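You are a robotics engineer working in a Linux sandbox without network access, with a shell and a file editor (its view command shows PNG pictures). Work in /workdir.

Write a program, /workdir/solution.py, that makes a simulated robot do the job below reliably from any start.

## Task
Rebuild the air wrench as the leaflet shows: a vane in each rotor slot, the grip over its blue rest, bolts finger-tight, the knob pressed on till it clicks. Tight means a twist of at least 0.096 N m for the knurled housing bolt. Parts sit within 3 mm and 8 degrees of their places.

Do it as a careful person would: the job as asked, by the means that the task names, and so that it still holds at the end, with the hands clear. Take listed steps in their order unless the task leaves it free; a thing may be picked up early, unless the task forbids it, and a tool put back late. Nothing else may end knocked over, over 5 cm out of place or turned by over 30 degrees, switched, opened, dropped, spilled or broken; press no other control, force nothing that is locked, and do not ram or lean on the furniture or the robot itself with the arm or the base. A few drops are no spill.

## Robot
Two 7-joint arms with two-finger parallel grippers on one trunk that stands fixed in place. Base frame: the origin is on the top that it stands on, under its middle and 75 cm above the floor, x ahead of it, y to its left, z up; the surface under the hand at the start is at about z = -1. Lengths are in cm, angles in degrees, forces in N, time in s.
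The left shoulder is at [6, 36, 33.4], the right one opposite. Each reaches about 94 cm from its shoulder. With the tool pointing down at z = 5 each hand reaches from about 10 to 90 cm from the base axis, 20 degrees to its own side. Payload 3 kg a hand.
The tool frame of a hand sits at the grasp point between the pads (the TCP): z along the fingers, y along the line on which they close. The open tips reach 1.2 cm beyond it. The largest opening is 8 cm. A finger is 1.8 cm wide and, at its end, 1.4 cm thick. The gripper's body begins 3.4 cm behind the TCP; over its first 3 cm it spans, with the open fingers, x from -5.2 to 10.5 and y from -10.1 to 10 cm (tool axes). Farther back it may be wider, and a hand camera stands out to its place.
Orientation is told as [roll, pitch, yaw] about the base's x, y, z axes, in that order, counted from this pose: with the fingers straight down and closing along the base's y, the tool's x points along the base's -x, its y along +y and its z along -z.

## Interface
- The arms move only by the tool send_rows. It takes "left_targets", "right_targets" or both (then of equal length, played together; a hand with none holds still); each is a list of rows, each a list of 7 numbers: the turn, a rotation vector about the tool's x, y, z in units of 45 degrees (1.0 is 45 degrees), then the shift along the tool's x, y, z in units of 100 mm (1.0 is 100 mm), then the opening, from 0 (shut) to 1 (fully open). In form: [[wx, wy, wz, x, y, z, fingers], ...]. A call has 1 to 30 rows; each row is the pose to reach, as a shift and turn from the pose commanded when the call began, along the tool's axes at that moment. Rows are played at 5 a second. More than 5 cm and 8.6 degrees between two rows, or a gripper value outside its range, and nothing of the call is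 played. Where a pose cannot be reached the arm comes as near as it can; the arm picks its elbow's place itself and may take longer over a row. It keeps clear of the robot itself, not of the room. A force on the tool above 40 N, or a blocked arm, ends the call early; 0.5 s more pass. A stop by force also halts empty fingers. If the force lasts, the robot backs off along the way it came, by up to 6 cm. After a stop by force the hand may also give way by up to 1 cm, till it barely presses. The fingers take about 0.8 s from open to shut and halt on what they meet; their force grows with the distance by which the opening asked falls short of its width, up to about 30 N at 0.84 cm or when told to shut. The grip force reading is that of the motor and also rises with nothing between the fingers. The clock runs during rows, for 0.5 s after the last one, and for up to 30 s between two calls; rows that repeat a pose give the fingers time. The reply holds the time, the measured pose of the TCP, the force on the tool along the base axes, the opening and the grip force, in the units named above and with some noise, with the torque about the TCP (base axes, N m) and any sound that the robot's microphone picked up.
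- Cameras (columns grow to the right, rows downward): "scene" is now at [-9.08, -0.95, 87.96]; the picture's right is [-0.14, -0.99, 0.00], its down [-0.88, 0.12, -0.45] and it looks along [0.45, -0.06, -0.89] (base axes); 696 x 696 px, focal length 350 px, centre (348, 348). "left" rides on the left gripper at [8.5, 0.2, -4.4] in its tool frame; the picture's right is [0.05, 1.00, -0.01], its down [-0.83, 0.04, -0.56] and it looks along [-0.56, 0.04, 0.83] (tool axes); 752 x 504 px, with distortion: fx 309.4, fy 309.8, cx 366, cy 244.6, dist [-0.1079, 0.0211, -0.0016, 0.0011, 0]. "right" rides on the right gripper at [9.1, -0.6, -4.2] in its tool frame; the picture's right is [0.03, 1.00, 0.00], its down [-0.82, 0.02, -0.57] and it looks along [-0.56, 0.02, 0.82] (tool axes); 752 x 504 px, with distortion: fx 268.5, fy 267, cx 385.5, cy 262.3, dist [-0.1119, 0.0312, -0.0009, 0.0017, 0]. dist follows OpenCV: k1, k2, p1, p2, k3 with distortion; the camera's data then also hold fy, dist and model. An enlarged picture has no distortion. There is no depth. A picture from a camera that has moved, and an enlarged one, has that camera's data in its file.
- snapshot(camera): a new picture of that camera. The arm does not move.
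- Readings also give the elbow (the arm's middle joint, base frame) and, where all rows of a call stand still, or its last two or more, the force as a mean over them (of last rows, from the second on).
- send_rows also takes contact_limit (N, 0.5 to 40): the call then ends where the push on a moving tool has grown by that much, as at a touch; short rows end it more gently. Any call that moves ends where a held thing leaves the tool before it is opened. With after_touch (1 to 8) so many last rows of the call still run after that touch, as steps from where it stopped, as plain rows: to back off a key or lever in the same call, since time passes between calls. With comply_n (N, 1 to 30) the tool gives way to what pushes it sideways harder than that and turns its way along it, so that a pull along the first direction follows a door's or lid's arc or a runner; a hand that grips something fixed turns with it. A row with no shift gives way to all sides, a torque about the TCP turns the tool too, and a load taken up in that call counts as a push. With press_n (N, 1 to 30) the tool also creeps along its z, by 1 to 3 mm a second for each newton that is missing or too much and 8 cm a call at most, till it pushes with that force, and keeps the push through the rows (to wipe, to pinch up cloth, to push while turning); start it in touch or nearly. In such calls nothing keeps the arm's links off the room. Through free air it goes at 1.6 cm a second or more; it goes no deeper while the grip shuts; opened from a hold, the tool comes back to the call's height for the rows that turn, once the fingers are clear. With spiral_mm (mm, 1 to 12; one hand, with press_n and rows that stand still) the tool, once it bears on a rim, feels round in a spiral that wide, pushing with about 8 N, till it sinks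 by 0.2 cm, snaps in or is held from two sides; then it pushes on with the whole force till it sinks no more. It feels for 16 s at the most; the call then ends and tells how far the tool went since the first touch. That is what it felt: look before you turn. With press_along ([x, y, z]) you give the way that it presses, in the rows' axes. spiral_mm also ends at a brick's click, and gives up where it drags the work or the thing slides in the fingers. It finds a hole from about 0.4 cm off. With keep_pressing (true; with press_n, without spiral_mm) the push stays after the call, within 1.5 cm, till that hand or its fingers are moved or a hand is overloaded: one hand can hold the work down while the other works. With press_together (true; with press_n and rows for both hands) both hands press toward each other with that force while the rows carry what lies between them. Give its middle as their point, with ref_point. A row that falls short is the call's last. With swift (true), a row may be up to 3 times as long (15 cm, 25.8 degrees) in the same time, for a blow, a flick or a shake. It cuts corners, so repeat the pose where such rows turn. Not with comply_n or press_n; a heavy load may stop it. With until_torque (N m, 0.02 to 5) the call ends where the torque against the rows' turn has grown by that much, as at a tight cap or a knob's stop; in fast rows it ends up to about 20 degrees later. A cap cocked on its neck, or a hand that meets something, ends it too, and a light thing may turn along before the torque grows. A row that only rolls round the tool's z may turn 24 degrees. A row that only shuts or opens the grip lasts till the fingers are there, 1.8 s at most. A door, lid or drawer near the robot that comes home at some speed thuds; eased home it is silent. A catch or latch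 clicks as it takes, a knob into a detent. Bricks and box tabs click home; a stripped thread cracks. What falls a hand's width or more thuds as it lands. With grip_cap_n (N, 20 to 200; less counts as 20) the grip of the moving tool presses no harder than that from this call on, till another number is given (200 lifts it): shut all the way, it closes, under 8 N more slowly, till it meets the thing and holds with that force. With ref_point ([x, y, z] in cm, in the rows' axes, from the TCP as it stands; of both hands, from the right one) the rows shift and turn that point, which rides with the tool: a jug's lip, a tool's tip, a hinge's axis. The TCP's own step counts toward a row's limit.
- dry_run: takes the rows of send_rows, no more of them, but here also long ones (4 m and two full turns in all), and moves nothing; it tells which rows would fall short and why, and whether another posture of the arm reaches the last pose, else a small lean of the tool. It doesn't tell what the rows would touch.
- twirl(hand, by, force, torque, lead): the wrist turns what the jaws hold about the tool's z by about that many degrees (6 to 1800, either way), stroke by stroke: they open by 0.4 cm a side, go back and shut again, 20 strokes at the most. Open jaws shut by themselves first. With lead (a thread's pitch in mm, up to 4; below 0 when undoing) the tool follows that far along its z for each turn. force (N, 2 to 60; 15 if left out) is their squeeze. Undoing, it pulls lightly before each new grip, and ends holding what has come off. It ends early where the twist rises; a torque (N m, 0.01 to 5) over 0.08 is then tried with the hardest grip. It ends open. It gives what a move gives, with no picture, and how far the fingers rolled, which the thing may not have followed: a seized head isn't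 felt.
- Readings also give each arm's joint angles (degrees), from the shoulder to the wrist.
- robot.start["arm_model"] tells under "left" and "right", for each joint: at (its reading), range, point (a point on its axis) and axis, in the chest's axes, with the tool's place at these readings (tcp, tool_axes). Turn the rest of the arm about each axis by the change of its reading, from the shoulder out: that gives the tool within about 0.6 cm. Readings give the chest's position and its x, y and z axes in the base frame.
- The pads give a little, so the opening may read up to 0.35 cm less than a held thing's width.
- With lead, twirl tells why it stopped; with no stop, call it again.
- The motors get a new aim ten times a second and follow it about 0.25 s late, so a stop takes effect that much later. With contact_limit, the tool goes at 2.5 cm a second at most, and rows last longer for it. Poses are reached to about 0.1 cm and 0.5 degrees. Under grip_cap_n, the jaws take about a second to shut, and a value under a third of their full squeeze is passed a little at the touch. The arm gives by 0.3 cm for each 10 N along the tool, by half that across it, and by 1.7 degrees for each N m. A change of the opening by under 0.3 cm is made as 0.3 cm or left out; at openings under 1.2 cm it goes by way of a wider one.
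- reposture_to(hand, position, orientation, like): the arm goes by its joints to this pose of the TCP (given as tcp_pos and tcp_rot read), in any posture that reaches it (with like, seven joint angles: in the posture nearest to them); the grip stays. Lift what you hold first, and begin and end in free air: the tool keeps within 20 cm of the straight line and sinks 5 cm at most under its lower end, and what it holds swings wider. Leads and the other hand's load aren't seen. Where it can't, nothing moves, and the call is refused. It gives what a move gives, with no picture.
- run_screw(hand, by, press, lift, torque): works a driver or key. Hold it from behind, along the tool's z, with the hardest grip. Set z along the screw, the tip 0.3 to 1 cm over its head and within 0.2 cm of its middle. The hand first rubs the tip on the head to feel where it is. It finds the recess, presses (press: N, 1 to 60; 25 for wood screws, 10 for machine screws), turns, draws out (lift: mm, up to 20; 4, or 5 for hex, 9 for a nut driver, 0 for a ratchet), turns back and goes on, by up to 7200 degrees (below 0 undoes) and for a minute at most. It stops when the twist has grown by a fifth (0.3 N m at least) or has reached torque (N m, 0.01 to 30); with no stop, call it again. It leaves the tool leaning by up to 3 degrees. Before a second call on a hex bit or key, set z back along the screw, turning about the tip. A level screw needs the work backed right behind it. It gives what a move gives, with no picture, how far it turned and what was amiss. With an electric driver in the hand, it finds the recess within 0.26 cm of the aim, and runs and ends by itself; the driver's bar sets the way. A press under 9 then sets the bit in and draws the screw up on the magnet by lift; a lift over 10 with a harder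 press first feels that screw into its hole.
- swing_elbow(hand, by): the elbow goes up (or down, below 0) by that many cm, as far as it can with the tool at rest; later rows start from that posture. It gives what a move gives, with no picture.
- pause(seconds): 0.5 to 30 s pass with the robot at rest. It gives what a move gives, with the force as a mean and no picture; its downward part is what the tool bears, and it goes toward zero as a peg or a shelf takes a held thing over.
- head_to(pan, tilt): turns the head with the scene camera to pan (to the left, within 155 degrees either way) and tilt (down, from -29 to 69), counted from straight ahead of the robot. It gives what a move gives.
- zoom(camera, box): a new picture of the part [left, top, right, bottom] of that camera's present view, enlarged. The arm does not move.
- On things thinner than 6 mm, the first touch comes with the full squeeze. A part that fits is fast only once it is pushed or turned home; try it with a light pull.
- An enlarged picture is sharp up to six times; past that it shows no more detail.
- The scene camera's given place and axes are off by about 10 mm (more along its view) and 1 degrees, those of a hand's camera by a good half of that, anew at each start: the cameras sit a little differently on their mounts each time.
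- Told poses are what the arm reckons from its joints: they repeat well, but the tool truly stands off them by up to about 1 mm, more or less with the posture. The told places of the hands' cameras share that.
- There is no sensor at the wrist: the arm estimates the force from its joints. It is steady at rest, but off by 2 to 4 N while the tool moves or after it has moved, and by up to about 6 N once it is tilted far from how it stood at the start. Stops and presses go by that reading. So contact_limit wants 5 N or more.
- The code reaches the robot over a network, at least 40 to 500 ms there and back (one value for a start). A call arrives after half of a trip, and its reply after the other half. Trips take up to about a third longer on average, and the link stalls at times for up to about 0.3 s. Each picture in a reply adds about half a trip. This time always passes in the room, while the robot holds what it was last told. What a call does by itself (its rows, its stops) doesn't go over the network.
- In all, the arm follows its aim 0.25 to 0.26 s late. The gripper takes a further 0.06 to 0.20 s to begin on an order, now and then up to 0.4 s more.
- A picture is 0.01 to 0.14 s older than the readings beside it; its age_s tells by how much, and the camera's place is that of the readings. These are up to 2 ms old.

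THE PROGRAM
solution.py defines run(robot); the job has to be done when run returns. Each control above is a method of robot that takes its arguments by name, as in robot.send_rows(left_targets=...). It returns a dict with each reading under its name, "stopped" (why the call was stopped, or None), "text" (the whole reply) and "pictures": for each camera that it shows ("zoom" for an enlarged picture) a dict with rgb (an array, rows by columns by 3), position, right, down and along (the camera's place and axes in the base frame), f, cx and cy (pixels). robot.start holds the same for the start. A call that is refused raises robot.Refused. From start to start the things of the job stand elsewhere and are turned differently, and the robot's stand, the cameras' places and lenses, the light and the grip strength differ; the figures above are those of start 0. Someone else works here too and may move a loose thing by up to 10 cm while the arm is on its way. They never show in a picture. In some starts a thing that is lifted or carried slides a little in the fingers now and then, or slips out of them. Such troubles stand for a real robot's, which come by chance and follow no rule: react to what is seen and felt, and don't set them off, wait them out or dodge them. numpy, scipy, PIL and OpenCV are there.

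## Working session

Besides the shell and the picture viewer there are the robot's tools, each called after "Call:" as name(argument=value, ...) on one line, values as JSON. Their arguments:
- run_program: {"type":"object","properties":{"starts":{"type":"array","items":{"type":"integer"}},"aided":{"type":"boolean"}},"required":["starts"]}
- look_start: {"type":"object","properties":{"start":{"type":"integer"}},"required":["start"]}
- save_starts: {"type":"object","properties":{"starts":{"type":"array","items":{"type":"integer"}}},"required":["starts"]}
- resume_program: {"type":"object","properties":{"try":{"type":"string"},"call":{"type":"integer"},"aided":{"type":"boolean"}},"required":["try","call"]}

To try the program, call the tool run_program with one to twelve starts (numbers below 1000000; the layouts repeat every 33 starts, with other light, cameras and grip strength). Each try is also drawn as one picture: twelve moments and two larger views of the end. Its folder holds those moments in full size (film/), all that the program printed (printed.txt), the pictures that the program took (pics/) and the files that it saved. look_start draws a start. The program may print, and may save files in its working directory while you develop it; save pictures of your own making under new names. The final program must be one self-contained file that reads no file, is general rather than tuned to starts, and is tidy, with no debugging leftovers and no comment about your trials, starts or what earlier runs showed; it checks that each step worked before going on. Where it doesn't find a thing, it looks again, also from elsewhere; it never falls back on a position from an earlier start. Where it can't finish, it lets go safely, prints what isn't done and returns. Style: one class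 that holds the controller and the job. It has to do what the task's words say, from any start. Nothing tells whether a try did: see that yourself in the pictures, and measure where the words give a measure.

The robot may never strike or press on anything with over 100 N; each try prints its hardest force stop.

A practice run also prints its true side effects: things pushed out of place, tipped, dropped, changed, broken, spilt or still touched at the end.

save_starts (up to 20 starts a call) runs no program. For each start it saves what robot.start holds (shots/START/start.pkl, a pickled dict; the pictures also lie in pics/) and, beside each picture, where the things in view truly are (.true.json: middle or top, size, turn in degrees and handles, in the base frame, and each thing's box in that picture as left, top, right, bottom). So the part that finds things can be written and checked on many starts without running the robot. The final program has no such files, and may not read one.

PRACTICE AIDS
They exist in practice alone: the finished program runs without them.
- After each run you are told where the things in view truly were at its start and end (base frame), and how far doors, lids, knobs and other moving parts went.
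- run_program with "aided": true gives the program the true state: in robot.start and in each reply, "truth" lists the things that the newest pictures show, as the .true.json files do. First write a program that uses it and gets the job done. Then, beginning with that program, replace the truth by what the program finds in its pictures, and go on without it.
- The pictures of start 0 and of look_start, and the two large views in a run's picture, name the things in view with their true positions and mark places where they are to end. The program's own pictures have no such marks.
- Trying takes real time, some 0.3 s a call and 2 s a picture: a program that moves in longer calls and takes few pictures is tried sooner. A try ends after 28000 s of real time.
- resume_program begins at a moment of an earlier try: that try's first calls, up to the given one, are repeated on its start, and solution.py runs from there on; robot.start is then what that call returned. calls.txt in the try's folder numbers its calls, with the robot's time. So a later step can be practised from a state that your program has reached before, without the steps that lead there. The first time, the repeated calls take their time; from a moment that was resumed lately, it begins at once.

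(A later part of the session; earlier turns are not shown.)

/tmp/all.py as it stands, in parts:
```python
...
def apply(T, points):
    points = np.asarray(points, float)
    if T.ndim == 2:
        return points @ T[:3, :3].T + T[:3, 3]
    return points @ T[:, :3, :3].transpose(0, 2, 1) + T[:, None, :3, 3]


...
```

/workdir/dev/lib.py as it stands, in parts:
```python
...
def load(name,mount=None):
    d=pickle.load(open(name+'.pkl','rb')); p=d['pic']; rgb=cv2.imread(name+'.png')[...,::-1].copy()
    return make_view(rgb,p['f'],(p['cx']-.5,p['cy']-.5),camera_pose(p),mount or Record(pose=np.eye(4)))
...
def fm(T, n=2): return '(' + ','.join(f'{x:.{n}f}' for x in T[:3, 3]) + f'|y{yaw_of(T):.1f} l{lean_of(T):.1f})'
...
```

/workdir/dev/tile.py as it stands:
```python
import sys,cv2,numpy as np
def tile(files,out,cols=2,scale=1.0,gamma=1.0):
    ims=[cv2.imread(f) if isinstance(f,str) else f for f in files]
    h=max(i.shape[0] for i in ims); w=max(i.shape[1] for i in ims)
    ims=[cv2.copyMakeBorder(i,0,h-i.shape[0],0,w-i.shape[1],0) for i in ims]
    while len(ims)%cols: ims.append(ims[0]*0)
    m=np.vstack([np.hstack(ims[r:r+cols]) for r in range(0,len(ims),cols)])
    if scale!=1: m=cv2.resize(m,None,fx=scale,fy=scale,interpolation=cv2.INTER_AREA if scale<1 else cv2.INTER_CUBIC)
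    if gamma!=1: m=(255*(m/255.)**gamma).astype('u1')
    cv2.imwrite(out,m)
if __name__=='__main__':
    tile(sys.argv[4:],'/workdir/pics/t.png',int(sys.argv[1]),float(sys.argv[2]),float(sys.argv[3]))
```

View /workdir/pics/t.png

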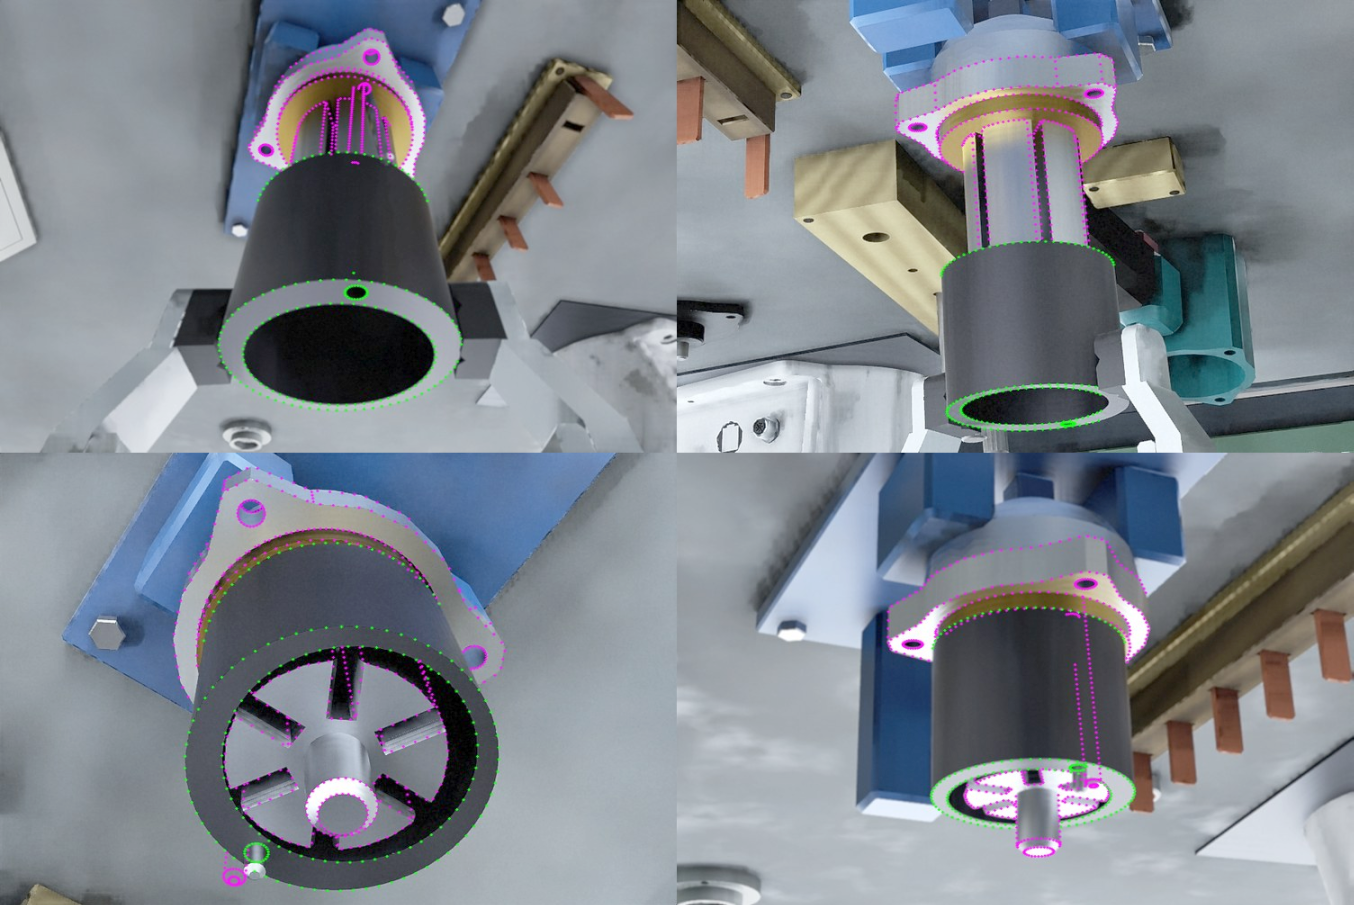

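```bash
cd /workdir/dev; cat lib.py | head -70; R=../runs/049_start22; ls $R | grep -v '^o' | grep -v '^[cfg][0-9]' | head -70 | tr '\n' ' '; sed -n '/look_at_work/,+14p' hooks.py | head -60
```

```text
import glob,pickle,json,time,sys
_src=''.join(open(f).read() for f in sorted(glob.glob('/workdir/src/[a-y]_*.py'))); open('/tmp/all.py','w').write(_src); exec(compile(_src,'/tmp/all.py','exec'))
from tile import tile
def load(name,mount=None):
    d=pickle.load(open(name+'.pkl','rb')); p=d['pic']; rgb=cv2.imread(name+'.png')[...,::-1].copy()
    return make_view(rgb,p['f'],(p['cx']-.5,p['cy']-.5),camera_pose(p),mount or Record(pose=np.eye(4)))
def truth(i):
    out=[]
    for f in sorted(glob.glob(f'/workdir/shots/{i}/pics/*.true.json')):
        d=json.load(open(f))
        for t in (d if isinstance(d,list) else d.get('things',d)):
            if not any(t['centre']==o['centre'] for o in out): out.append(t)
    return out
def survey(i):
    v=stitch([load(f'/workdir/runs/007_start{i}/t{j}{k}') for j in range(2) for k in range(4)])
    h,w=v.rgb.shape[:2]; v.grey=np.median(v.rgb[h//4:h*3//4,w//4:w*3//4].reshape(-1,3),0); return v
def draw(view,parts,hiders=(),im=None,col=(0,255,0),label=False):
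    if im is None: im=(255*(view.rgb[...,::-1]/255.)**.75).astype('u1').copy()
    for part in parts:
        P,_=seen_edges(part.kind.shape,part.pose,eye_of(view)[:3,3],[h for h in hiders if h is not part]); P=P[P[:,2]>part.buried]
        for p in project(view,P):
            if abs(p).max()<1e4: cv2.circle(im,tuple(int(c) for c in np.round(p*16)),12,col,-1,cv2.LINE_AA,4)
        if label: cv2.putText(im,f'{part.kind.name[:3]}{part.score:.2f}',tuple(int(c) for c in project(view,part.pose[:3,3])),0,.5,(0,255,255),1,cv2.LINE_AA)
    return im
def zooms(run): return sorted(glob.glob(f'/workdir/runs/{run}/pics/*_zoom.png'),key=lambda f:int(f.split('/')[-1].split('_')[0]))
def pic(f,mount=None):
    p=json.load(open(f[:-4]+'.json')); rgb=cv2.imread(f)[...,::-1].copy()
    return make_view(rgb,p['f'],(p['cx']-.5,p['cy']-.5),camera_pose(p),mount or Record(pose=np.eye(4)))
def unv(d): return make_view(cv2.imdecode(d['png'],1),d['f'],d['centre'],d['told'],Record(pose=d['mount']))
KINDS={k.name:k for k in (*ORDER,NOSE,FINGER,PALM,RACK,BLOCK)}
def fm(T, n=2): return '(' + ','.join(f'{x:.{n}f}' for x in T[:3, 3]) + f'|y{yaw_of(T):.1f} l{lean_of(T):.1f})'
def fd(T): return '(' + ','.join(f'{x:.2f}' for x in T[:3, 3]) + '|' + ','.join(f'{x:.1f}' for x in turn_of(T)) + ')'
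def unp(p): return Record(kind=KINDS[p['kind']],pose=p['pose'],buried=p['buried'],**p['rest'])
def work(f,raw=False):
    d=pickle.load(open(f,'rb')); vs=[unv(v) for v in d['views']]; hs=[unp(p) for p in d['hiders']]
    if raw:
        for v,w in zip(vs,d['views']): v.told.pose=w['raw']
    return vs,hs,d['H']
def found(f):
    vs,ms,wanted,bench,fallen=pickle.load(open(f,'rb')); vs=[unv(v) for v in vs]
    return vs,[np.unpackbits(m)[:v.rgb[...,0].size].reshape(v.rgb.shape[:2])>0 for m,v in zip(ms,vs)],[KINDS[k] for k in wanted],bench,fallen

def shrink(v,P,n=55):
    k=min(1,n*apply(inv(eye_of(v)),P)[2]/v.f); w=make_view(cv2.resize(v.rgb,None,fx=k,fy=k,interpolation=cv2.INTER_AREA),v.f*k,(v.centre+.5)*k-.5,v.told.pose,v.mount); return w
def mech(f):
    d=f if isinstance(f,dict) else pickle.load(open(sorted(glob.glob(f))[0],'rb')); m=Mechanic.__new__(Mechanic)
    m.bench, m.leaflet, m.wood, m.nose = d['bench'], d['leaflet'], d['wood'].astype(float), unp(d['nose'])
    m.spare, m.placed = [unp(p) for p in d['spare']], [unp(p) for p in d['placed']]
    m.holders=[unp(p) for p in d.get('furniture',[])]; m.refuted=[]; m.tried_starts=[]; m.tried_drags=[]; m.tried_posts=[]; m.tried_ways=[]; m.lost=[unp(p) for p in d.get('lost',[])]
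    if not m.holders:
        m.holders = [make_part(k, m.nose.pose @ pose(x, y, -NOSE_HEIGHT)) for k, x, y in ((RACK, -7, -11.95), (BLOCK, 22, -11))]
        x, y, _ = apply(inv(m.nose.pose), m.wood).T; m.wood = m.wood[(y > -7) | (y < -16)]
    cams = [Record(**c) for c in d['cams']]; m.hands, m.head = cams[:2], cams[2]; return m
def opts(m,part,goal,n=4,relief=None):
    t=time.time(); o=m.options(part,goal,relief or m.relief([part])); print(part.kind.name,len(o),'options %.1fs'%(time.time()-t))
    for w in o[:n]: print('  ',w.hand.name, f'cost {w.cost:.1f} w{w.grip.width} pick', fm(w.pick, 1), 'put', fm(w.put, 1), f'lift {w.lift:.2f}')
    return o
def mapim(m,part=None,H=None,gap=4):
    r=m.relief([part])[0]; im=cv2.applyColorMap(np.clip((r-m.bench)*16,0,255).astype('u1'),cv2.COLORMAP_JET)
    if part is not None: im[map_cells(apply(part.pose,part.kind.shape.edges[:,:3]))]=255
    if H is not None: im[map_cells(apply(H,np.vstack([PALM_POINTS[PALM_POINTS[:,2]<11],finger_points(gap)])))]=(255,0,255)
    return im[::-1,::-1][90:600,180:1020]

def stray(m,vs,kind):
    """runs scan_spot on stored views; returns the best candidate whatever its score"""
    g=globals(); old=g['find_stray']; out=[]
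    def fs(*a): r=old(*a); out.extend(r); return []
    g['find_stray']=fs; m.two_views=lambda *a:vs; m.missing=lambda:[kind]
    try: m.scan_spot((0,0),[kind])
    finally: g['find_stray']=old
calls.txt film film.png log.txt pics printed.txt s00_463.3.pkl s01_577.0.pkl s02_648.5.pkl s03_1231.1.pkl s03_1446.0.pkl s03_1837.7.pkl s03_1917.1.pkl s03_718.3.pkl s04_2065.1.pkl s04_2423.5.pkl s04_2777.1.pkl s04_3136.9.pkl s04_3486.0.pkl s04_3805.2.pkl s04_4139.9.pkl s04_4443.1.pkl s04_4707.6.pkl s05_4789.8.pkl s06_4844.6.pkl s07_4919.8.pkl s08_4995.2.pkl s09_5057.5.pkl s10_5119.4.pkl s11_5194.0.pkl s12_5252.3.pkl s13_5313.4.pkl s14_5404.1.pkl s15_5472.1.pkl s16_5545.1.pkl s17_5637.7.pkl s18_5720.8.pkl s18_6149.1.pkl solution.py w0198.pkl w0201.pkl w0236.pkl w0257.pkl w0264.pkl w0268.pkl w0278.pkl w0308.pkl w0333.pkl w0338.pkl w0346.pkl w0376.pkl w0704.pkl w0711.pkl w0718.pkl w0733.pkl w0740.pkl w0745.pkl w0753.pkl w0768.pkl w0772.pkl w0779.pkl w0795.pkl w0799.pkl w0806.pkl w0821.pkl w0827.pkl w0835.pkl w0850.pkl w0856.pkl w0863.pkl _wrap(Mechanic, 'look_at_work', after=_work_after)
_wrap(Mechanic, 'measure_load', before=lambda s, h, **k: h.load.pose, after=lambda r, b, s, h, **k: (log('show' if k else 'load', 'ok' if r else 'SLID', fd(inv(b) @ h.load.pose), f'sup {h.load.part.support:.2f}'), _save('load' + h.load.part.kind.name, _ST.work[0], [*s.landmarks(), h.load.part], _ST.work[1])))
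_wrap(Mechanic, 'measure_seated', after=lambda r, b, s, h, p, seat: (log('SEATED' if r else 'NOT SEATED', p.kind.name, fd(inv(seat) @ p.pose), 'in nose', fm(inv(s.nose.pose) @ p.pose), f'sup {p.support:.2f}'), _save('seat' + p.kind.name, _ST.work[0], [*s.landmarks(), p], _ST.work[1])))
_wrap(Mechanic, 'let_go', before=lambda s, h, *a: log('let go at', fm(inv(s.nose.pose) @ s.measured(h) @ h.load.pose), 'F', s.reading[h.name + '_ft_force']))
_ST.trace = []
_wrap(Mechanic, 'send', after=lambda r, b, s, h, poses, **k: _ST.trace.append((h.aim, s.measured(h), s.reading[h.name + '_ft_force'])))
def _push_after(r, b, s, h, goal, force, *a, **k):
    off = h.load.pose if h.load else pose(z=-1.2)
    log(f'  push {force}N left {r:.2f}:', ' '.join('%.2f/%.0f' % ((inv(s.nose.pose) @ m @ off)[2, 3], (m[2, 3] - a[2, 3]) / GIVE) for k, (a, m, f) in enumerate(_ST.trace) if k in (0, len(_ST.trace) - 1) or m[2, 3] - a[2, 3] > 2.5 * GIVE), 'xy', (inv(s.nose.pose) @ s.measured(h) @ off)[:2, 3].round(2), 'F', np.round(max((f for a, m, f in _ST.trace), key=norm, default=0)))
_wrap(Mechanic, 'push', before=lambda *a, **k: _ST.trace.clear(), after=_push_after)
def _noisy(name):
    old = getattr(Mechanic, name)
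    def new(*a):
        try: return old(*a)
        except Exception as e: log('TROUBLE', repr(e), *([] if type(e) is LookupError else [_tb.format_exc()])); raise
```

```bash
cd /workdir/dev; export OMP_NUM_THREADS=1; cat > t50.py <<'E'
from lib import *
import os
R='/workdir/runs/049_start22/'
fs=sorted(glob.glob(R+'w*.pkl'))
last=None
for k,f in enumerate(fs):
    n=int(f[-8:-4])
    if n>3300 or n<300: continue
    if n>1330 and k%8: continue
    d=pickle.load(open(f,'rb')); hs={p['kind']:p for p in d['hiders']}
    N=inv(hs['nose']['pose'])
    s=f"{n} pin top {apply(N@hs['pin']['pose'],(0,0,6.6))[:2].round(2)} foot {apply(N@hs['pin']['pose'],(0,0,0))[:2].round(2)} sup {np.round(hs['pin']['rest'].get('supports',0),2)}"
    if 'rotor' in hs and n>1050: s+=f" rotor top {apply(N@hs['rotor']['pose'],(0,0,6.45))[:2].round(2)} foot {apply(N@hs['rotor']['pose'],(0,0,2.15))[:2].round(2)}"
    if 'cylinder' in hs: s+=' cyl '+fm(N@hs['cylinder']['pose'])+f" hole {apply(N@hs['cylinder']['pose'],(2.42,0,0))[:2].round(2)}"
    if n>1000 or k%3==0: print(s)
E
python3 t50.py
```

```text
338 pin top [ 2.44 -0.06] foot [ 2.42 -0.01] sup [0.63 0.42]
704 pin top [2.39 0.08] foot [2.42 0.01] sup [0.   0.42]
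733 pin top [2.39 0.1 ] foot [2.43 0.  ] sup [0.   0.05]
753 pin top [2.39 0.14] foot [2.42 0.03] sup [0.  0.1]
779 pin top [2.4  0.15] foot [2.42 0.03] sup [0.  0.1]
806 pin top [2.36 0.3 ] foot [2.41 0.07] sup [0.   0.12]
835 pin top [2.34 0.31] foot [2.4  0.08] sup [0.   0.13]
863 pin top [2.36 0.28] foot [2.41 0.07] sup [0.   0.13]
1014 pin top [2.37 0.22] foot [2.41 0.05] sup [0.24 0.05]
1018 pin top [2.33 0.28] foot [2.4  0.06] sup [0.24 0.07]
1021 pin top [2.31 0.3 ] foot [2.39 0.07] sup [0.18 0.09]
1028 pin top [2.31 0.36] foot [2.39 0.09] sup [0.1  0.16]
1054 pin top [2.29 0.34] foot [2.39 0.09] sup [0.4  0.11] rotor top [-0. -0.] foot [-0. -0.]
1078 pin top [2.26 0.34] foot [2.38 0.09] sup [0.03 0.13] rotor top [ 0.01 -0.  ] foot [-0.02 -0.  ] cyl (-0.09,-0.03,8.70|y8.7 l0.2) hole [2.3  0.33]
1084 pin top [2.22 0.34] foot [2.37 0.09] sup [0.09 0.  ] rotor top [-0.02  0.01] foot [-0.03  0.01] cyl (-0.09,-0.03,5.96|y9.0 l0.1) hole [2.3  0.35]
1087 pin top [2.19 0.32] foot [2.36 0.08] sup [0.1 0. ] rotor top [-0.01  0.01] foot [-0.03  0.01] cyl (-0.18,-0.04,5.87|y8.5 l0.1) hole [2.22 0.32]
1094 pin top [2.21 0.32] foot [2.37 0.08] sup [0.06 0.  ] rotor top [-0.05  0.01] foot [-0.04  0.01] cyl (-0.20,-0.02,5.15|y8.5 l0.1) hole [2.19 0.34]
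1115 pin top [2.22 0.29] foot [2.37 0.08] sup [0.05 0.19] rotor top [-0.03 -0.  ] foot [-0.04  0.  ] cyl (-0.28,-0.02,8.74|y7.7 l0.1) hole [2.12 0.3 ]
1119 pin top [2.17 0.25] foot [2.36 0.06] sup [0.14 0.  ] rotor top [-0.05  0.  ] foot [-0.05  0.01] cyl (-0.21,-0.05,5.96|y7.9 l0.3) hole [2.19 0.28]
1126 pin top [2.17 0.24] foot [2.36 0.06] sup [0.18 0.  ] rotor top [-0.04  0.  ] foot [-0.04  0.01] cyl (-0.25,0.01,5.86|y6.4 l0.3) hole [2.16 0.28]
1133 pin top [2.17 0.22] foot [2.36 0.05] sup [0.12 0.  ] rotor top [-0.06  0.  ] foot [-0.05  0.01] cyl (-0.23,0.02,5.13|y6.4 l0.3) hole [2.18 0.29]
1155 pin top [2.2  0.24] foot [2.37 0.06] sup [0.06 0.11] rotor top [-0.02 -0.01] foot [-0.03 -0.  ] cyl (-0.25,-0.03,8.73|y5.3 l0.1) hole [2.16 0.19]
1160 pin top [2.19 0.22] foot [2.36 0.05] sup [0.13 0.  ] rotor top [-0.03  0.  ] foot [-0.04  0.01] cyl (-0.20,0.05,5.93|y6.8 l0.3) hole [2.21 0.34]
1163 pin top [2.18 0.23] foot [2.36 0.05] sup [0.05 0.  ] rotor top [-0.03  0.  ] foot [-0.04  0.  ] cyl (-0.24,0.07,5.84|y5.7 l0.3) hole [2.17 0.31]
1170 pin top [2.19 0.2 ] foot [2.36 0.04] sup [0.09 0.  ] rotor top [-0.05  0.01] foot [-0.05  0.01] cyl (-0.25,0.07,5.10|y5.8 l0.2) hole [2.16 0.31]
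1192 pin top [2.21 0.17] foot [2.37 0.03] sup [0.05 0.11] rotor top [-0.02 -0.01] foot [-0.03  0.  ] cyl (-0.16,0.03,8.73|y5.4 l0.1) hole [2.25 0.26]
1197 pin top [2.2  0.15] foot [2.37 0.02] sup [0.14 0.  ] rotor top [-0.03  0.  ] foot [-0.03  0.01] cyl (-0.19,-0.08,5.94|y4.4 l0.1) hole [2.22 0.11]
1201 pin top [2.15 0.14] foot [2.36 0.02] sup [0.17 0.  ] rotor top [-0.03  0.  ] foot [-0.04  0.01] cyl (-0.22,-0.08,5.92|y3.9 l0.1) hole [2.2  0.08]
1208 pin top [2.15 0.16] foot [2.36 0.03] sup [0.14 0.  ] rotor top [-0.05  0.  ] foot [-0.04  0.01] cyl (-0.23,-0.11,5.14|y3.9 l0.1) hole [2.18 0.06]
1230 pin top [2.19 0.12] foot [2.37 0.01] sup [0.09 0.05] rotor top [-0.02 -0.01] foot [-0.03 -0.  ] cyl (-0.25,-0.09,8.63|y4.3 l0.2) hole [2.17 0.1 ]
1234 pin top [2.2  0.08] foot [2.37 0.  ] sup [0.15 0.  ] rotor top [-0.02  0.  ] foot [-0.03  0.01] cyl (-0.28,-0.01,5.88|y3.2 l0.3) hole [2.13 0.13]
1238 pin top [2.15 0.07] foot [2.36 0.  ] sup [0.14 0.  ] rotor top [-0.03  0.01] foot [-0.03  0.01] cyl (-0.27,0.01,5.93|y1.7 l0.3) hole [2.15 0.08]
1245 pin top [2.12 0.03] foot [ 2.35 -0.01] sup [0.2 0. ] rotor top [-0.02  0.01] foot [-0.03  0.01] cyl (-0.32,0.01,5.90|y1.8 l0.1) hole [2.1  0.08]
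1252 pin top [2.12 0.02] foot [ 2.35 -0.01] sup [0.11 0.  ] rotor top [-0.05  0.01] foot [-0.04  0.01] cyl (-0.36,-0.01,5.07|y1.8 l0.1) hole [2.06 0.07]
1273 pin top [2.1  0.07] foot [2.34 0.  ] sup [0.09 0.12] rotor top [-0.02 -0.01] foot [-0.03  0.01] cyl (-0.31,-0.01,8.69|y0.6 l0.2) hole [2.11 0.01]
1277 pin top [2.05 0.09] foot [2.33 0.01] sup [0.15 0.  ] rotor top [-0.03  0.01] foot [-0.03  0.01] cyl (-0.26,-0.03,5.88|y2.0 l0.1) hole [2.16 0.05]
1285 pin top [2.04 0.11] foot [2.33 0.02] sup [0.1 0. ] rotor top [-0.02  0.01] foot [-0.03  0.01] cyl (-0.32,0.00,5.91|y2.2 l0.3) hole [2.09 0.1 ]
1292 pin top [2.08 0.08] foot [2.34 0.01] sup [0.11 0.  ] rotor top [-0.02  0.  ] foot [-0.03  0.01] cyl (-0.31,0.01,5.96|y3.0 l0.1) hole [2.1  0.13]
1300 pin top [2.08 0.05] foot [ 2.34 -0.  ] sup [0.14 0.  ] rotor top [-0.05  0.01] foot [-0.04  0.01] cyl (-0.30,-0.00,5.09|y3.1 l0.1) hole [2.11 0.13]
1390 pin top [2.15 0.25] foot [2.37 0.06] sup [0.18 0.  ] rotor top [-0.03  0.  ] foot [-0.03  0.01] cyl (-0.35,0.01,5.87|y3.3 l0.1) hole [2.06 0.15]
1468 pin top [2.13 0.38] foot [2.37 0.11] sup [0.26 0.  ] rotor top [-0.04 -0.01] foot [-0.04  0.  ] cyl (-0.29,-0.01,5.89|y10.3 l0.2) hole [2.09 0.42]
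1551 pin top [2.14 0.37] foot [2.35 0.08] sup [0.29 0.  ] rotor top [-0.05 -0.  ] foot [-0.04 -0.  ] cyl (-0.34,-0.08,5.88|y10.4 l0.4) hole [2.04 0.36]
1686 pin top [2.03 0.42] foot [2.32 0.08] sup [0.1 0. ] rotor top [-0.04  0.  ] foot [-0.03  0.  ] cyl (-0.35,-0.10,5.10|y10.7 l0.1) hole [2.02 0.35]
1762 pin top [2.07 0.23] foot [2.33 0.03] sup [0.11 0.  ] rotor top [-0.02  0.  ] foot [-0.02 -0.01] cyl (-0.33,0.05,5.95|y7.2 l0.1) hole [2.07 0.35]
1837 pin top [2.07 0.3 ] foot [2.33 0.05] sup [0.08 0.  ] rotor top [-0.02  0.  ] foot [-0.01 -0.01] cyl (-0.43,-0.06,5.92|y7.4 l0.0) hole [1.97 0.25]
1973 pin top [1.95 0.4 ] foot [2.29 0.08] sup [0.1 0. ] rotor top [-0.03 -0.01] foot [-0.03 -0.01] cyl (-0.36,-0.11,5.95|y12.4 l0.4) hole [2.   0.41]
2058 pin top [1.89 0.37] foot [2.26 0.08] sup [0.11 0.  ] rotor top [-0.04 -0.01] foot [-0.04 -0.01] cyl (-0.53,-0.07,5.90|y11.8 l0.2) hole [1.84 0.43]
2134 pin top [1.92 0.36] foot [2.25 0.08] sup [0.11 0.  ] rotor top [-0.04 -0.  ] foot [-0.04 -0.  ] cyl (-0.53,-0.11,5.86|y10.8 l0.2) hole [1.85 0.34]
2284 pin top [1.96 0.33] foot [2.26 0.08] sup [0.05 0.13] rotor top [-0.03 -0.01] foot [-0.02 -0.01] cyl (-0.46,-0.07,8.70|y9.9 l0.2) hole [1.93 0.35]
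2363 pin top [1.97 0.36] foot [2.25 0.09] sup [0.16 0.  ] rotor top [-0.06 -0.02] foot [-0.03 -0.02] cyl (-0.37,-0.12,5.10|y11.1 l0.3) hole [2.01 0.34]
2509 pin top [2.04 0.35] foot [2.29 0.09] sup [0.08 0.  ] rotor top [-0.02 -0.01] foot [-0.01 -0.01] cyl (-0.39,-0.07,5.98|y10.1 l0.0) hole [2.   0.35]
2584 pin top [2.13 0.46] foot [2.32 0.12] sup [0.18 0.  ] rotor top [-0.02 -0.01] foot [-0.01 -0.01] cyl (-0.24,-0.01,5.92|y12.8 l0.1) hole [2.12 0.53]
2680 pin top [2.12 0.48] foot [2.31 0.12] sup [0.13 0.19] rotor top [-0.03 -0.01] foot [-0.01 -0.02] cyl (-0.25,-0.05,8.70|y12.9 l0.2) hole [2.11 0.48]
2821 pin top [2.12 0.45] foot [2.31 0.11] sup [0. 0.] rotor top [-0.05 -0.01] foot [-0.04 -0.01] cyl (-0.27,-0.02,5.93|y12.1 l0.1) hole [2.1  0.49]
2896 pin top [2.15 0.43] foot [2.32 0.11] sup [0. 0.] rotor top [-0.07 -0.02] foot [-0.05 -0.01] cyl (-0.19,-0.10,5.12|y11.6 l0.0) hole [2.18 0.38]
3032 pin top [2.29 0.22] foot [2.36 0.04] sup [0.   0.19] rotor top [-0.02  0.01] foot [-0.03 -0.01] cyl (-0.11,-0.01,5.16|y7.7 l0.3) hole [2.28 0.32]
3108 pin top [ 2.54 -0.08] foot [ 2.45 -0.08] sup [0.1  0.21] rotor top [-0.01  0.01] foot [-0.04 -0.01] cyl (0.01,0.07,5.91|y0.2 l0.1) hole [2.43 0.07]
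3174 pin top [ 2.76 -0.3 ] foot [ 2.52 -0.16] sup [0.21 0.33] rotor top [-0.02 -0.  ] foot [-0.04 -0.02] cyl (0.34,-0.06,8.70|y-6.4 l0.1) hole [ 2.74 -0.33]
```

```bash
cd /workdir/dev; ./seg 049_start22 376 948 190 | grep -v "NOTE scan\|find_stray.* 0\.[012][0-9] " | head -75
```

```text
[376 718s] SEATED front plate (-0.03,0.01,0.00|0.0,0.0,-0.1) in nose (-0.03,0.01,-0.30|y-0.2 l0.0) sup 0.73
[376 718s] ===== rotor 3 wall 758
[390 732s] find_parts 7 None hou(35.5,-21.7,0.3|y-79.3 l9.9)0.75 cov(5.4,-16.2,-0.1|y3.3 l0.3)0.50 cyl(17.7,7.9,-0.1|y-119.3 l0.0)0.72 rea(39.9,57.1,-0.1|y-74.8 l0.4)0.66 bea(23.2,36.0,-0.1|
[393 749s]    send_rows left {} [40.19, -14.31, 16.43] F [-1.8, 0.4, -1.0] gap 7.99 None {'left hand out of reach, approached as far as the arm can': 'row 8 (row 8: joint 1 at its end (1 is 
[426 767s]    send_rows right {} [25.21, 33.17, 15.8] F [-0.4, -2.2, -0.4] gap 7.99 None {'right hand out of reach, approached as far as the arm can': 'row 15 (row 15: the arm would meet the
[466 798s] find_stray rotor (5.3,-61.6,1.9|y81.0 l90.0)0.28 7s
[473 816s] find_stray rotor (-6.3,49.2,4.6|y12.0 l108.1)0.21 26s
[482 856s] find_stray rotor (48.6,-50.8,1.9|y-94.1 l89.7)0.06 28s
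[488 891s] find_stray rotor (38.2,-51.0,4.0|y-107.4 l106.1)0.17 31s
[495 933s] find_stray rotor (37.3,-3.1,2.1|y-87.6 l85.5)0.11 38s
[502 974s] find_stray rotor (73.4,-50.1,1.4|y88.9 l82.3)0.16 35s
[509 1014s] find_stray rotor (26.7,-4.3,7.9|y-45.7 l89.9)0.14 45s
[515 1051s] find_stray rotor (38.1,5.0,2.9|y154.6 l95.2)0.14 39s
[525 1099s] find_stray rotor (30.3,-9.2,1.8|y-48.0 l88.1)0.10 42s
[539 1157s] find_stray rotor (33.7,18.9,0.7|y7.4 l0.3)0.41 51s
[541 1157s] plan rotor (33.74,18.90,0.74|y7.4 l0.3) left cost 0.3 w4 pick (33.8,18.9,6.7|y-12.6 l10.0) put (37.3,10.1,10.4|y-85.2 l10.0) lift 0.00
[549 1195s] close True (33.72,18.94,0.76|y7.4 l0.1) chg (-0.02,0.05,0.02|0.3,-0.0,-0.0) sup 0.52
[552 1198s] still True (-0.04,-0.02,-0.00|-0.0,-0.0,0.0) sup 0.51
[560 1207s]    send_rows left {} [35.32, 15.88, 13.87] F [-0.8, 2.7, -2.3] gap 0.12 stopped in row 6 (left hand): the held thing left the tool; the commanded pose is now the measured one 
[560 1209s] let go at (-5.46,-2.49,1.92|y75.8 l1.2) F [-0.8, 2.7, -2.3]
[563 1213s] TROUBLE LookupError('the rotor is not in the fingers')
[582 1231s] find_parts 7 None hou(35.5,-21.7,0.3|y-79.3 l9.8)0.75 cov(5.4,-16.2,-0.1|y3.0 l0.4)0.51 cyl(17.7,7.9,-0.1|y-119.2 l0.1)0.70 rea(39.9,57.1,-0.1|y-75.0 l0.5)0.66 bea(23.2,36.0,-0.1
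[582 1231s] ===== rotor 3 wall 1414
[590 1231s] find_parts 7 None hou(35.5,-21.7,0.2|y-79.3 l9.9)0.71 cov(5.4,-16.2,-0.1|y3.1 l0.4)0.51 cyl(17.7,7.9,-0.1|y-119.3 l0.1)0.69 rea(39.9,57.1,-0.1|y-74.9 l0.4)0.66 bea(23.2,36.0,-0.1
[596 1264s] find_stray rotor (44.6,-61.6,-0.1|y-2.3 l0.0)0.16 39s
[607 1314s] find_stray rotor (36.2,19.0,2.5|y13.6 l89.9)0.25 48s
[614 1354s] find_stray rotor (36.1,18.9,2.6|y-41.4 l89.4)0.43 56s
[614 1354s] plan rotor (36.13,18.94,2.64|y-41.4 l89.4) NONE
[624 1404s] NOTE drags 919 [[-8.6, -1.9, -3.2], [-4.3, 4.9, -3.3]] ('right', 8, '(-2.56,4.58,-0.41|y150.0 l0.0)', [-2.9, 7.1, 0.0])
[634 1424s]   push 3N left 0.52: -1.32/-0 -1.59/3 -1.59/0 xy [-2.56  4.63] F [-2.  0.  2.]
[636 1425s]    send_rows right {'contact_limit': 14} [44.66, 13.35, 5.8] F [-0.5, 0.1, 0.1] gap 7.99 stopped in row 13 (right hand): the force on the tool changed by as much as was asked; th
[637 1431s] TROUBLE LookupError('the rotor has been drawn into the open')
[655 1446s] find_parts 7 None hou(35.5,-21.7,0.2|y-79.3 l9.9)0.72 cov(5.4,-16.2,-0.1|y3.0 l0.3)0.49 cyl(17.7,7.9,-0.1|y-119.4 l0.1)0.67 rea(39.9,57.1,-0.1|y-74.9 l0.4)0.66 bea(23.2,36.0,-0.1
[655 1446s] ===== rotor 3 wall 1710
[663 1446s] find_parts 7 None hou(35.5,-21.7,0.2|y-79.3 l9.7)0.72 cov(5.4,-16.2,-0.1|y3.1 l0.4)0.49 cyl(17.7,7.9,-0.1|y-119.4 l0.0)0.68 rea(39.9,57.1,-0.1|y-74.9 l0.4)0.66 bea(23.2,36.0,-0.1
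[672 1484s] find_stray rotor (37.5,19.5,2.8|y-13.8 l91.9)0.33 51s
[678 1518s] plan rotor (37.47,19.49,2.80|y-13.8 l91.9) left cost 16.0 w4 pick (41.2,17.4,3.6|y145.5 l36.2) put (36.4,9.7,8.6|y-153.0 l57.0) lift 0.00
[689 1536s] close True (37.47,19.42,2.74|y-19.1 l90.6) chg (0.04,-0.07,0.05|-0.6,-1.3,-5.5) sup 0.48
[692 1540s] still True (-0.00,-0.02,-0.04|-0.0,-0.0,0.0) sup 0.37
[704 1554s] show SLID (-0.07,-0.04,0.04|0.9,2.0,4.9) sup 0.49
[711 1561s] load ok (0.03,0.02,-0.01|-0.0,0.2,0.0) sup 0.42
[716 1568s]   push 4N left -0.04: 3.59/-0 2.95/-1 xy [-0.09  0.07] F [-2.  4. -6.]
[718 1568s] load ok (0.01,0.01,-0.01|0.1,-0.1,-0.0) sup 0.41
[728 1589s]   push 6N left 0.59: 2.68/-0 2.05/3 1.96/5 1.93/8 1.83/6 1.80/5 1.79/9 1.85/1 xy [-0.13  0.15] F [-2.  4.  8.]
[733 1594s] show ok (0.06,0.08,0.00|0.9,-0.5,-2.0) sup 0.41
[740 1604s] load ok (0.01,0.03,-0.01|-0.1,0.0,0.0) sup 0.44
[745 1609s] load ok (0.01,-0.00,-0.01|-0.0,0.0,-0.0) sup 0.46
[751 1617s]   push 4N left -0.01: 3.61/-1 2.99/1 xy [-0.16  0.02] F [-2.  2. -6.]
[753 1617s] load ok (0.00,-0.01,0.03|-0.1,-0.1,-0.0) sup 0.45
[763 1636s]   push 6N left 0.53: 2.68/0 1.89/4 1.82/6 1.77/5 1.74/8 1.73/8 1.76/1 xy [-0.1   0.23] F [2. 5. 7.]
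[768 1642s] show ok (-0.01,-0.02,-0.03|-0.1,0.2,0.6) sup 0.47
[772 1646s] load ok (0.01,-0.01,0.00|-0.1,0.0,0.1) sup 0.44
[777 1652s]   push 4N left 0.01: 3.64/-1 3.01/-1 xy [-0.12  0.07] F [-0.  4. -7.]
[779 1652s] load ok (-0.03,0.01,0.01|-0.0,-0.0,0.0) sup 0.44
[790 1672s]   push 6N left 0.53: 2.73/-1 1.89/5 1.83/7 1.74/5 1.74/5 1.73/9 1.76/1 xy [-0.11  0.23] F [4. 4. 6.]
[795 1677s] show ok (-0.05,-0.08,0.01|-0.4,0.3,-1.5) sup 0.47
[799 1682s] load ok (0.02,0.01,-0.00|-0.1,0.1,-0.0) sup 0.42
[804 1690s]   push 4N left 0.02: 3.66/0 3.03/-0 xy [-0.15 -0.04] F [-4.  1. -7.]
[806 1690s] load ok (-0.01,-0.00,0.00|0.0,-0.1,-0.0) sup 0.43
[816 1708s]   push 6N left 0.58: 2.74/-0 1.93/3 1.91/6 1.80/3 1.79/7 1.77/7 1.80/1 xy [-0.09  0.14] F [3. 6. 5.]
[821 1713s] show ok (0.04,0.03,-0.02|0.4,-0.3,1.6) sup 0.48
[827 1720s] load ok (-0.01,0.02,0.03|0.0,0.0,-0.0) sup 0.45
[833 1728s]   push 4N left -0.00: 3.68/-1 3.00/-0 xy [-0.21 -0.06] F [-3.  3. -7.]
[835 1728s] load ok (0.01,0.00,-0.03|-0.0,0.0,0.0) sup 0.44
[845 1746s]   push 6N left 0.54: 2.68/0 1.88/3 1.87/7 1.79/5 1.77/8 1.74/8 1.80/2 xy [-0.16  0.15] F [2. 6. 7.]
[850 1752s] show ok (-0.04,-0.09,0.04|-0.6,0.4,-1.6) sup 0.47
[856 1758s] load ok (0.01,0.01,-0.03|-0.1,0.0,0.0) sup 0.42
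[861 1766s]   push 4N left -0.02: 3.60/-0 2.98/-1 xy [-0.05  0.01] F [-1.  3. -8.]
[863 1766s] load ok (-0.00,0.01,0.03|-0.0,-0.0,-0.0) sup 0.44
[873 1787s]   push 6N left 0.64: 2.79/1 1.96/3 1.93/7 1.87/5 1.86/5 1.84/9 1.89/1 xy [-0.07  0.08] F [2. 6. 7.]
[874 1789s] TROUBLE LookupError('the rotor does not go in')
[894 1814s]   push 4N left 0.71: -0.54/-1 -3.14/5 -3.12/0 xy [-9.1  -0.63] F [-1. -0. -4.]
[894 1814s] let go at (-9.10,-0.63,-3.12|y78.1 l92.6) F [0.0, -0.4, -3.9]
[916 1838s] find_parts 7 None hou(35.5,-21.7,0.3|y-79.3 l9.8)0.75 cov(5.4,-16.2,-0.1|y3.1 l0.4)0.51 cyl(17.7,7.9,-0.1|y-119.3 l0.1)0.71 rea(39.9,57.1,-0.1|y-75.0 l0.5)0.65 bea(23.2,36.0,-0.1
[916 1838s] ===== rotor 3 wall 2188
```

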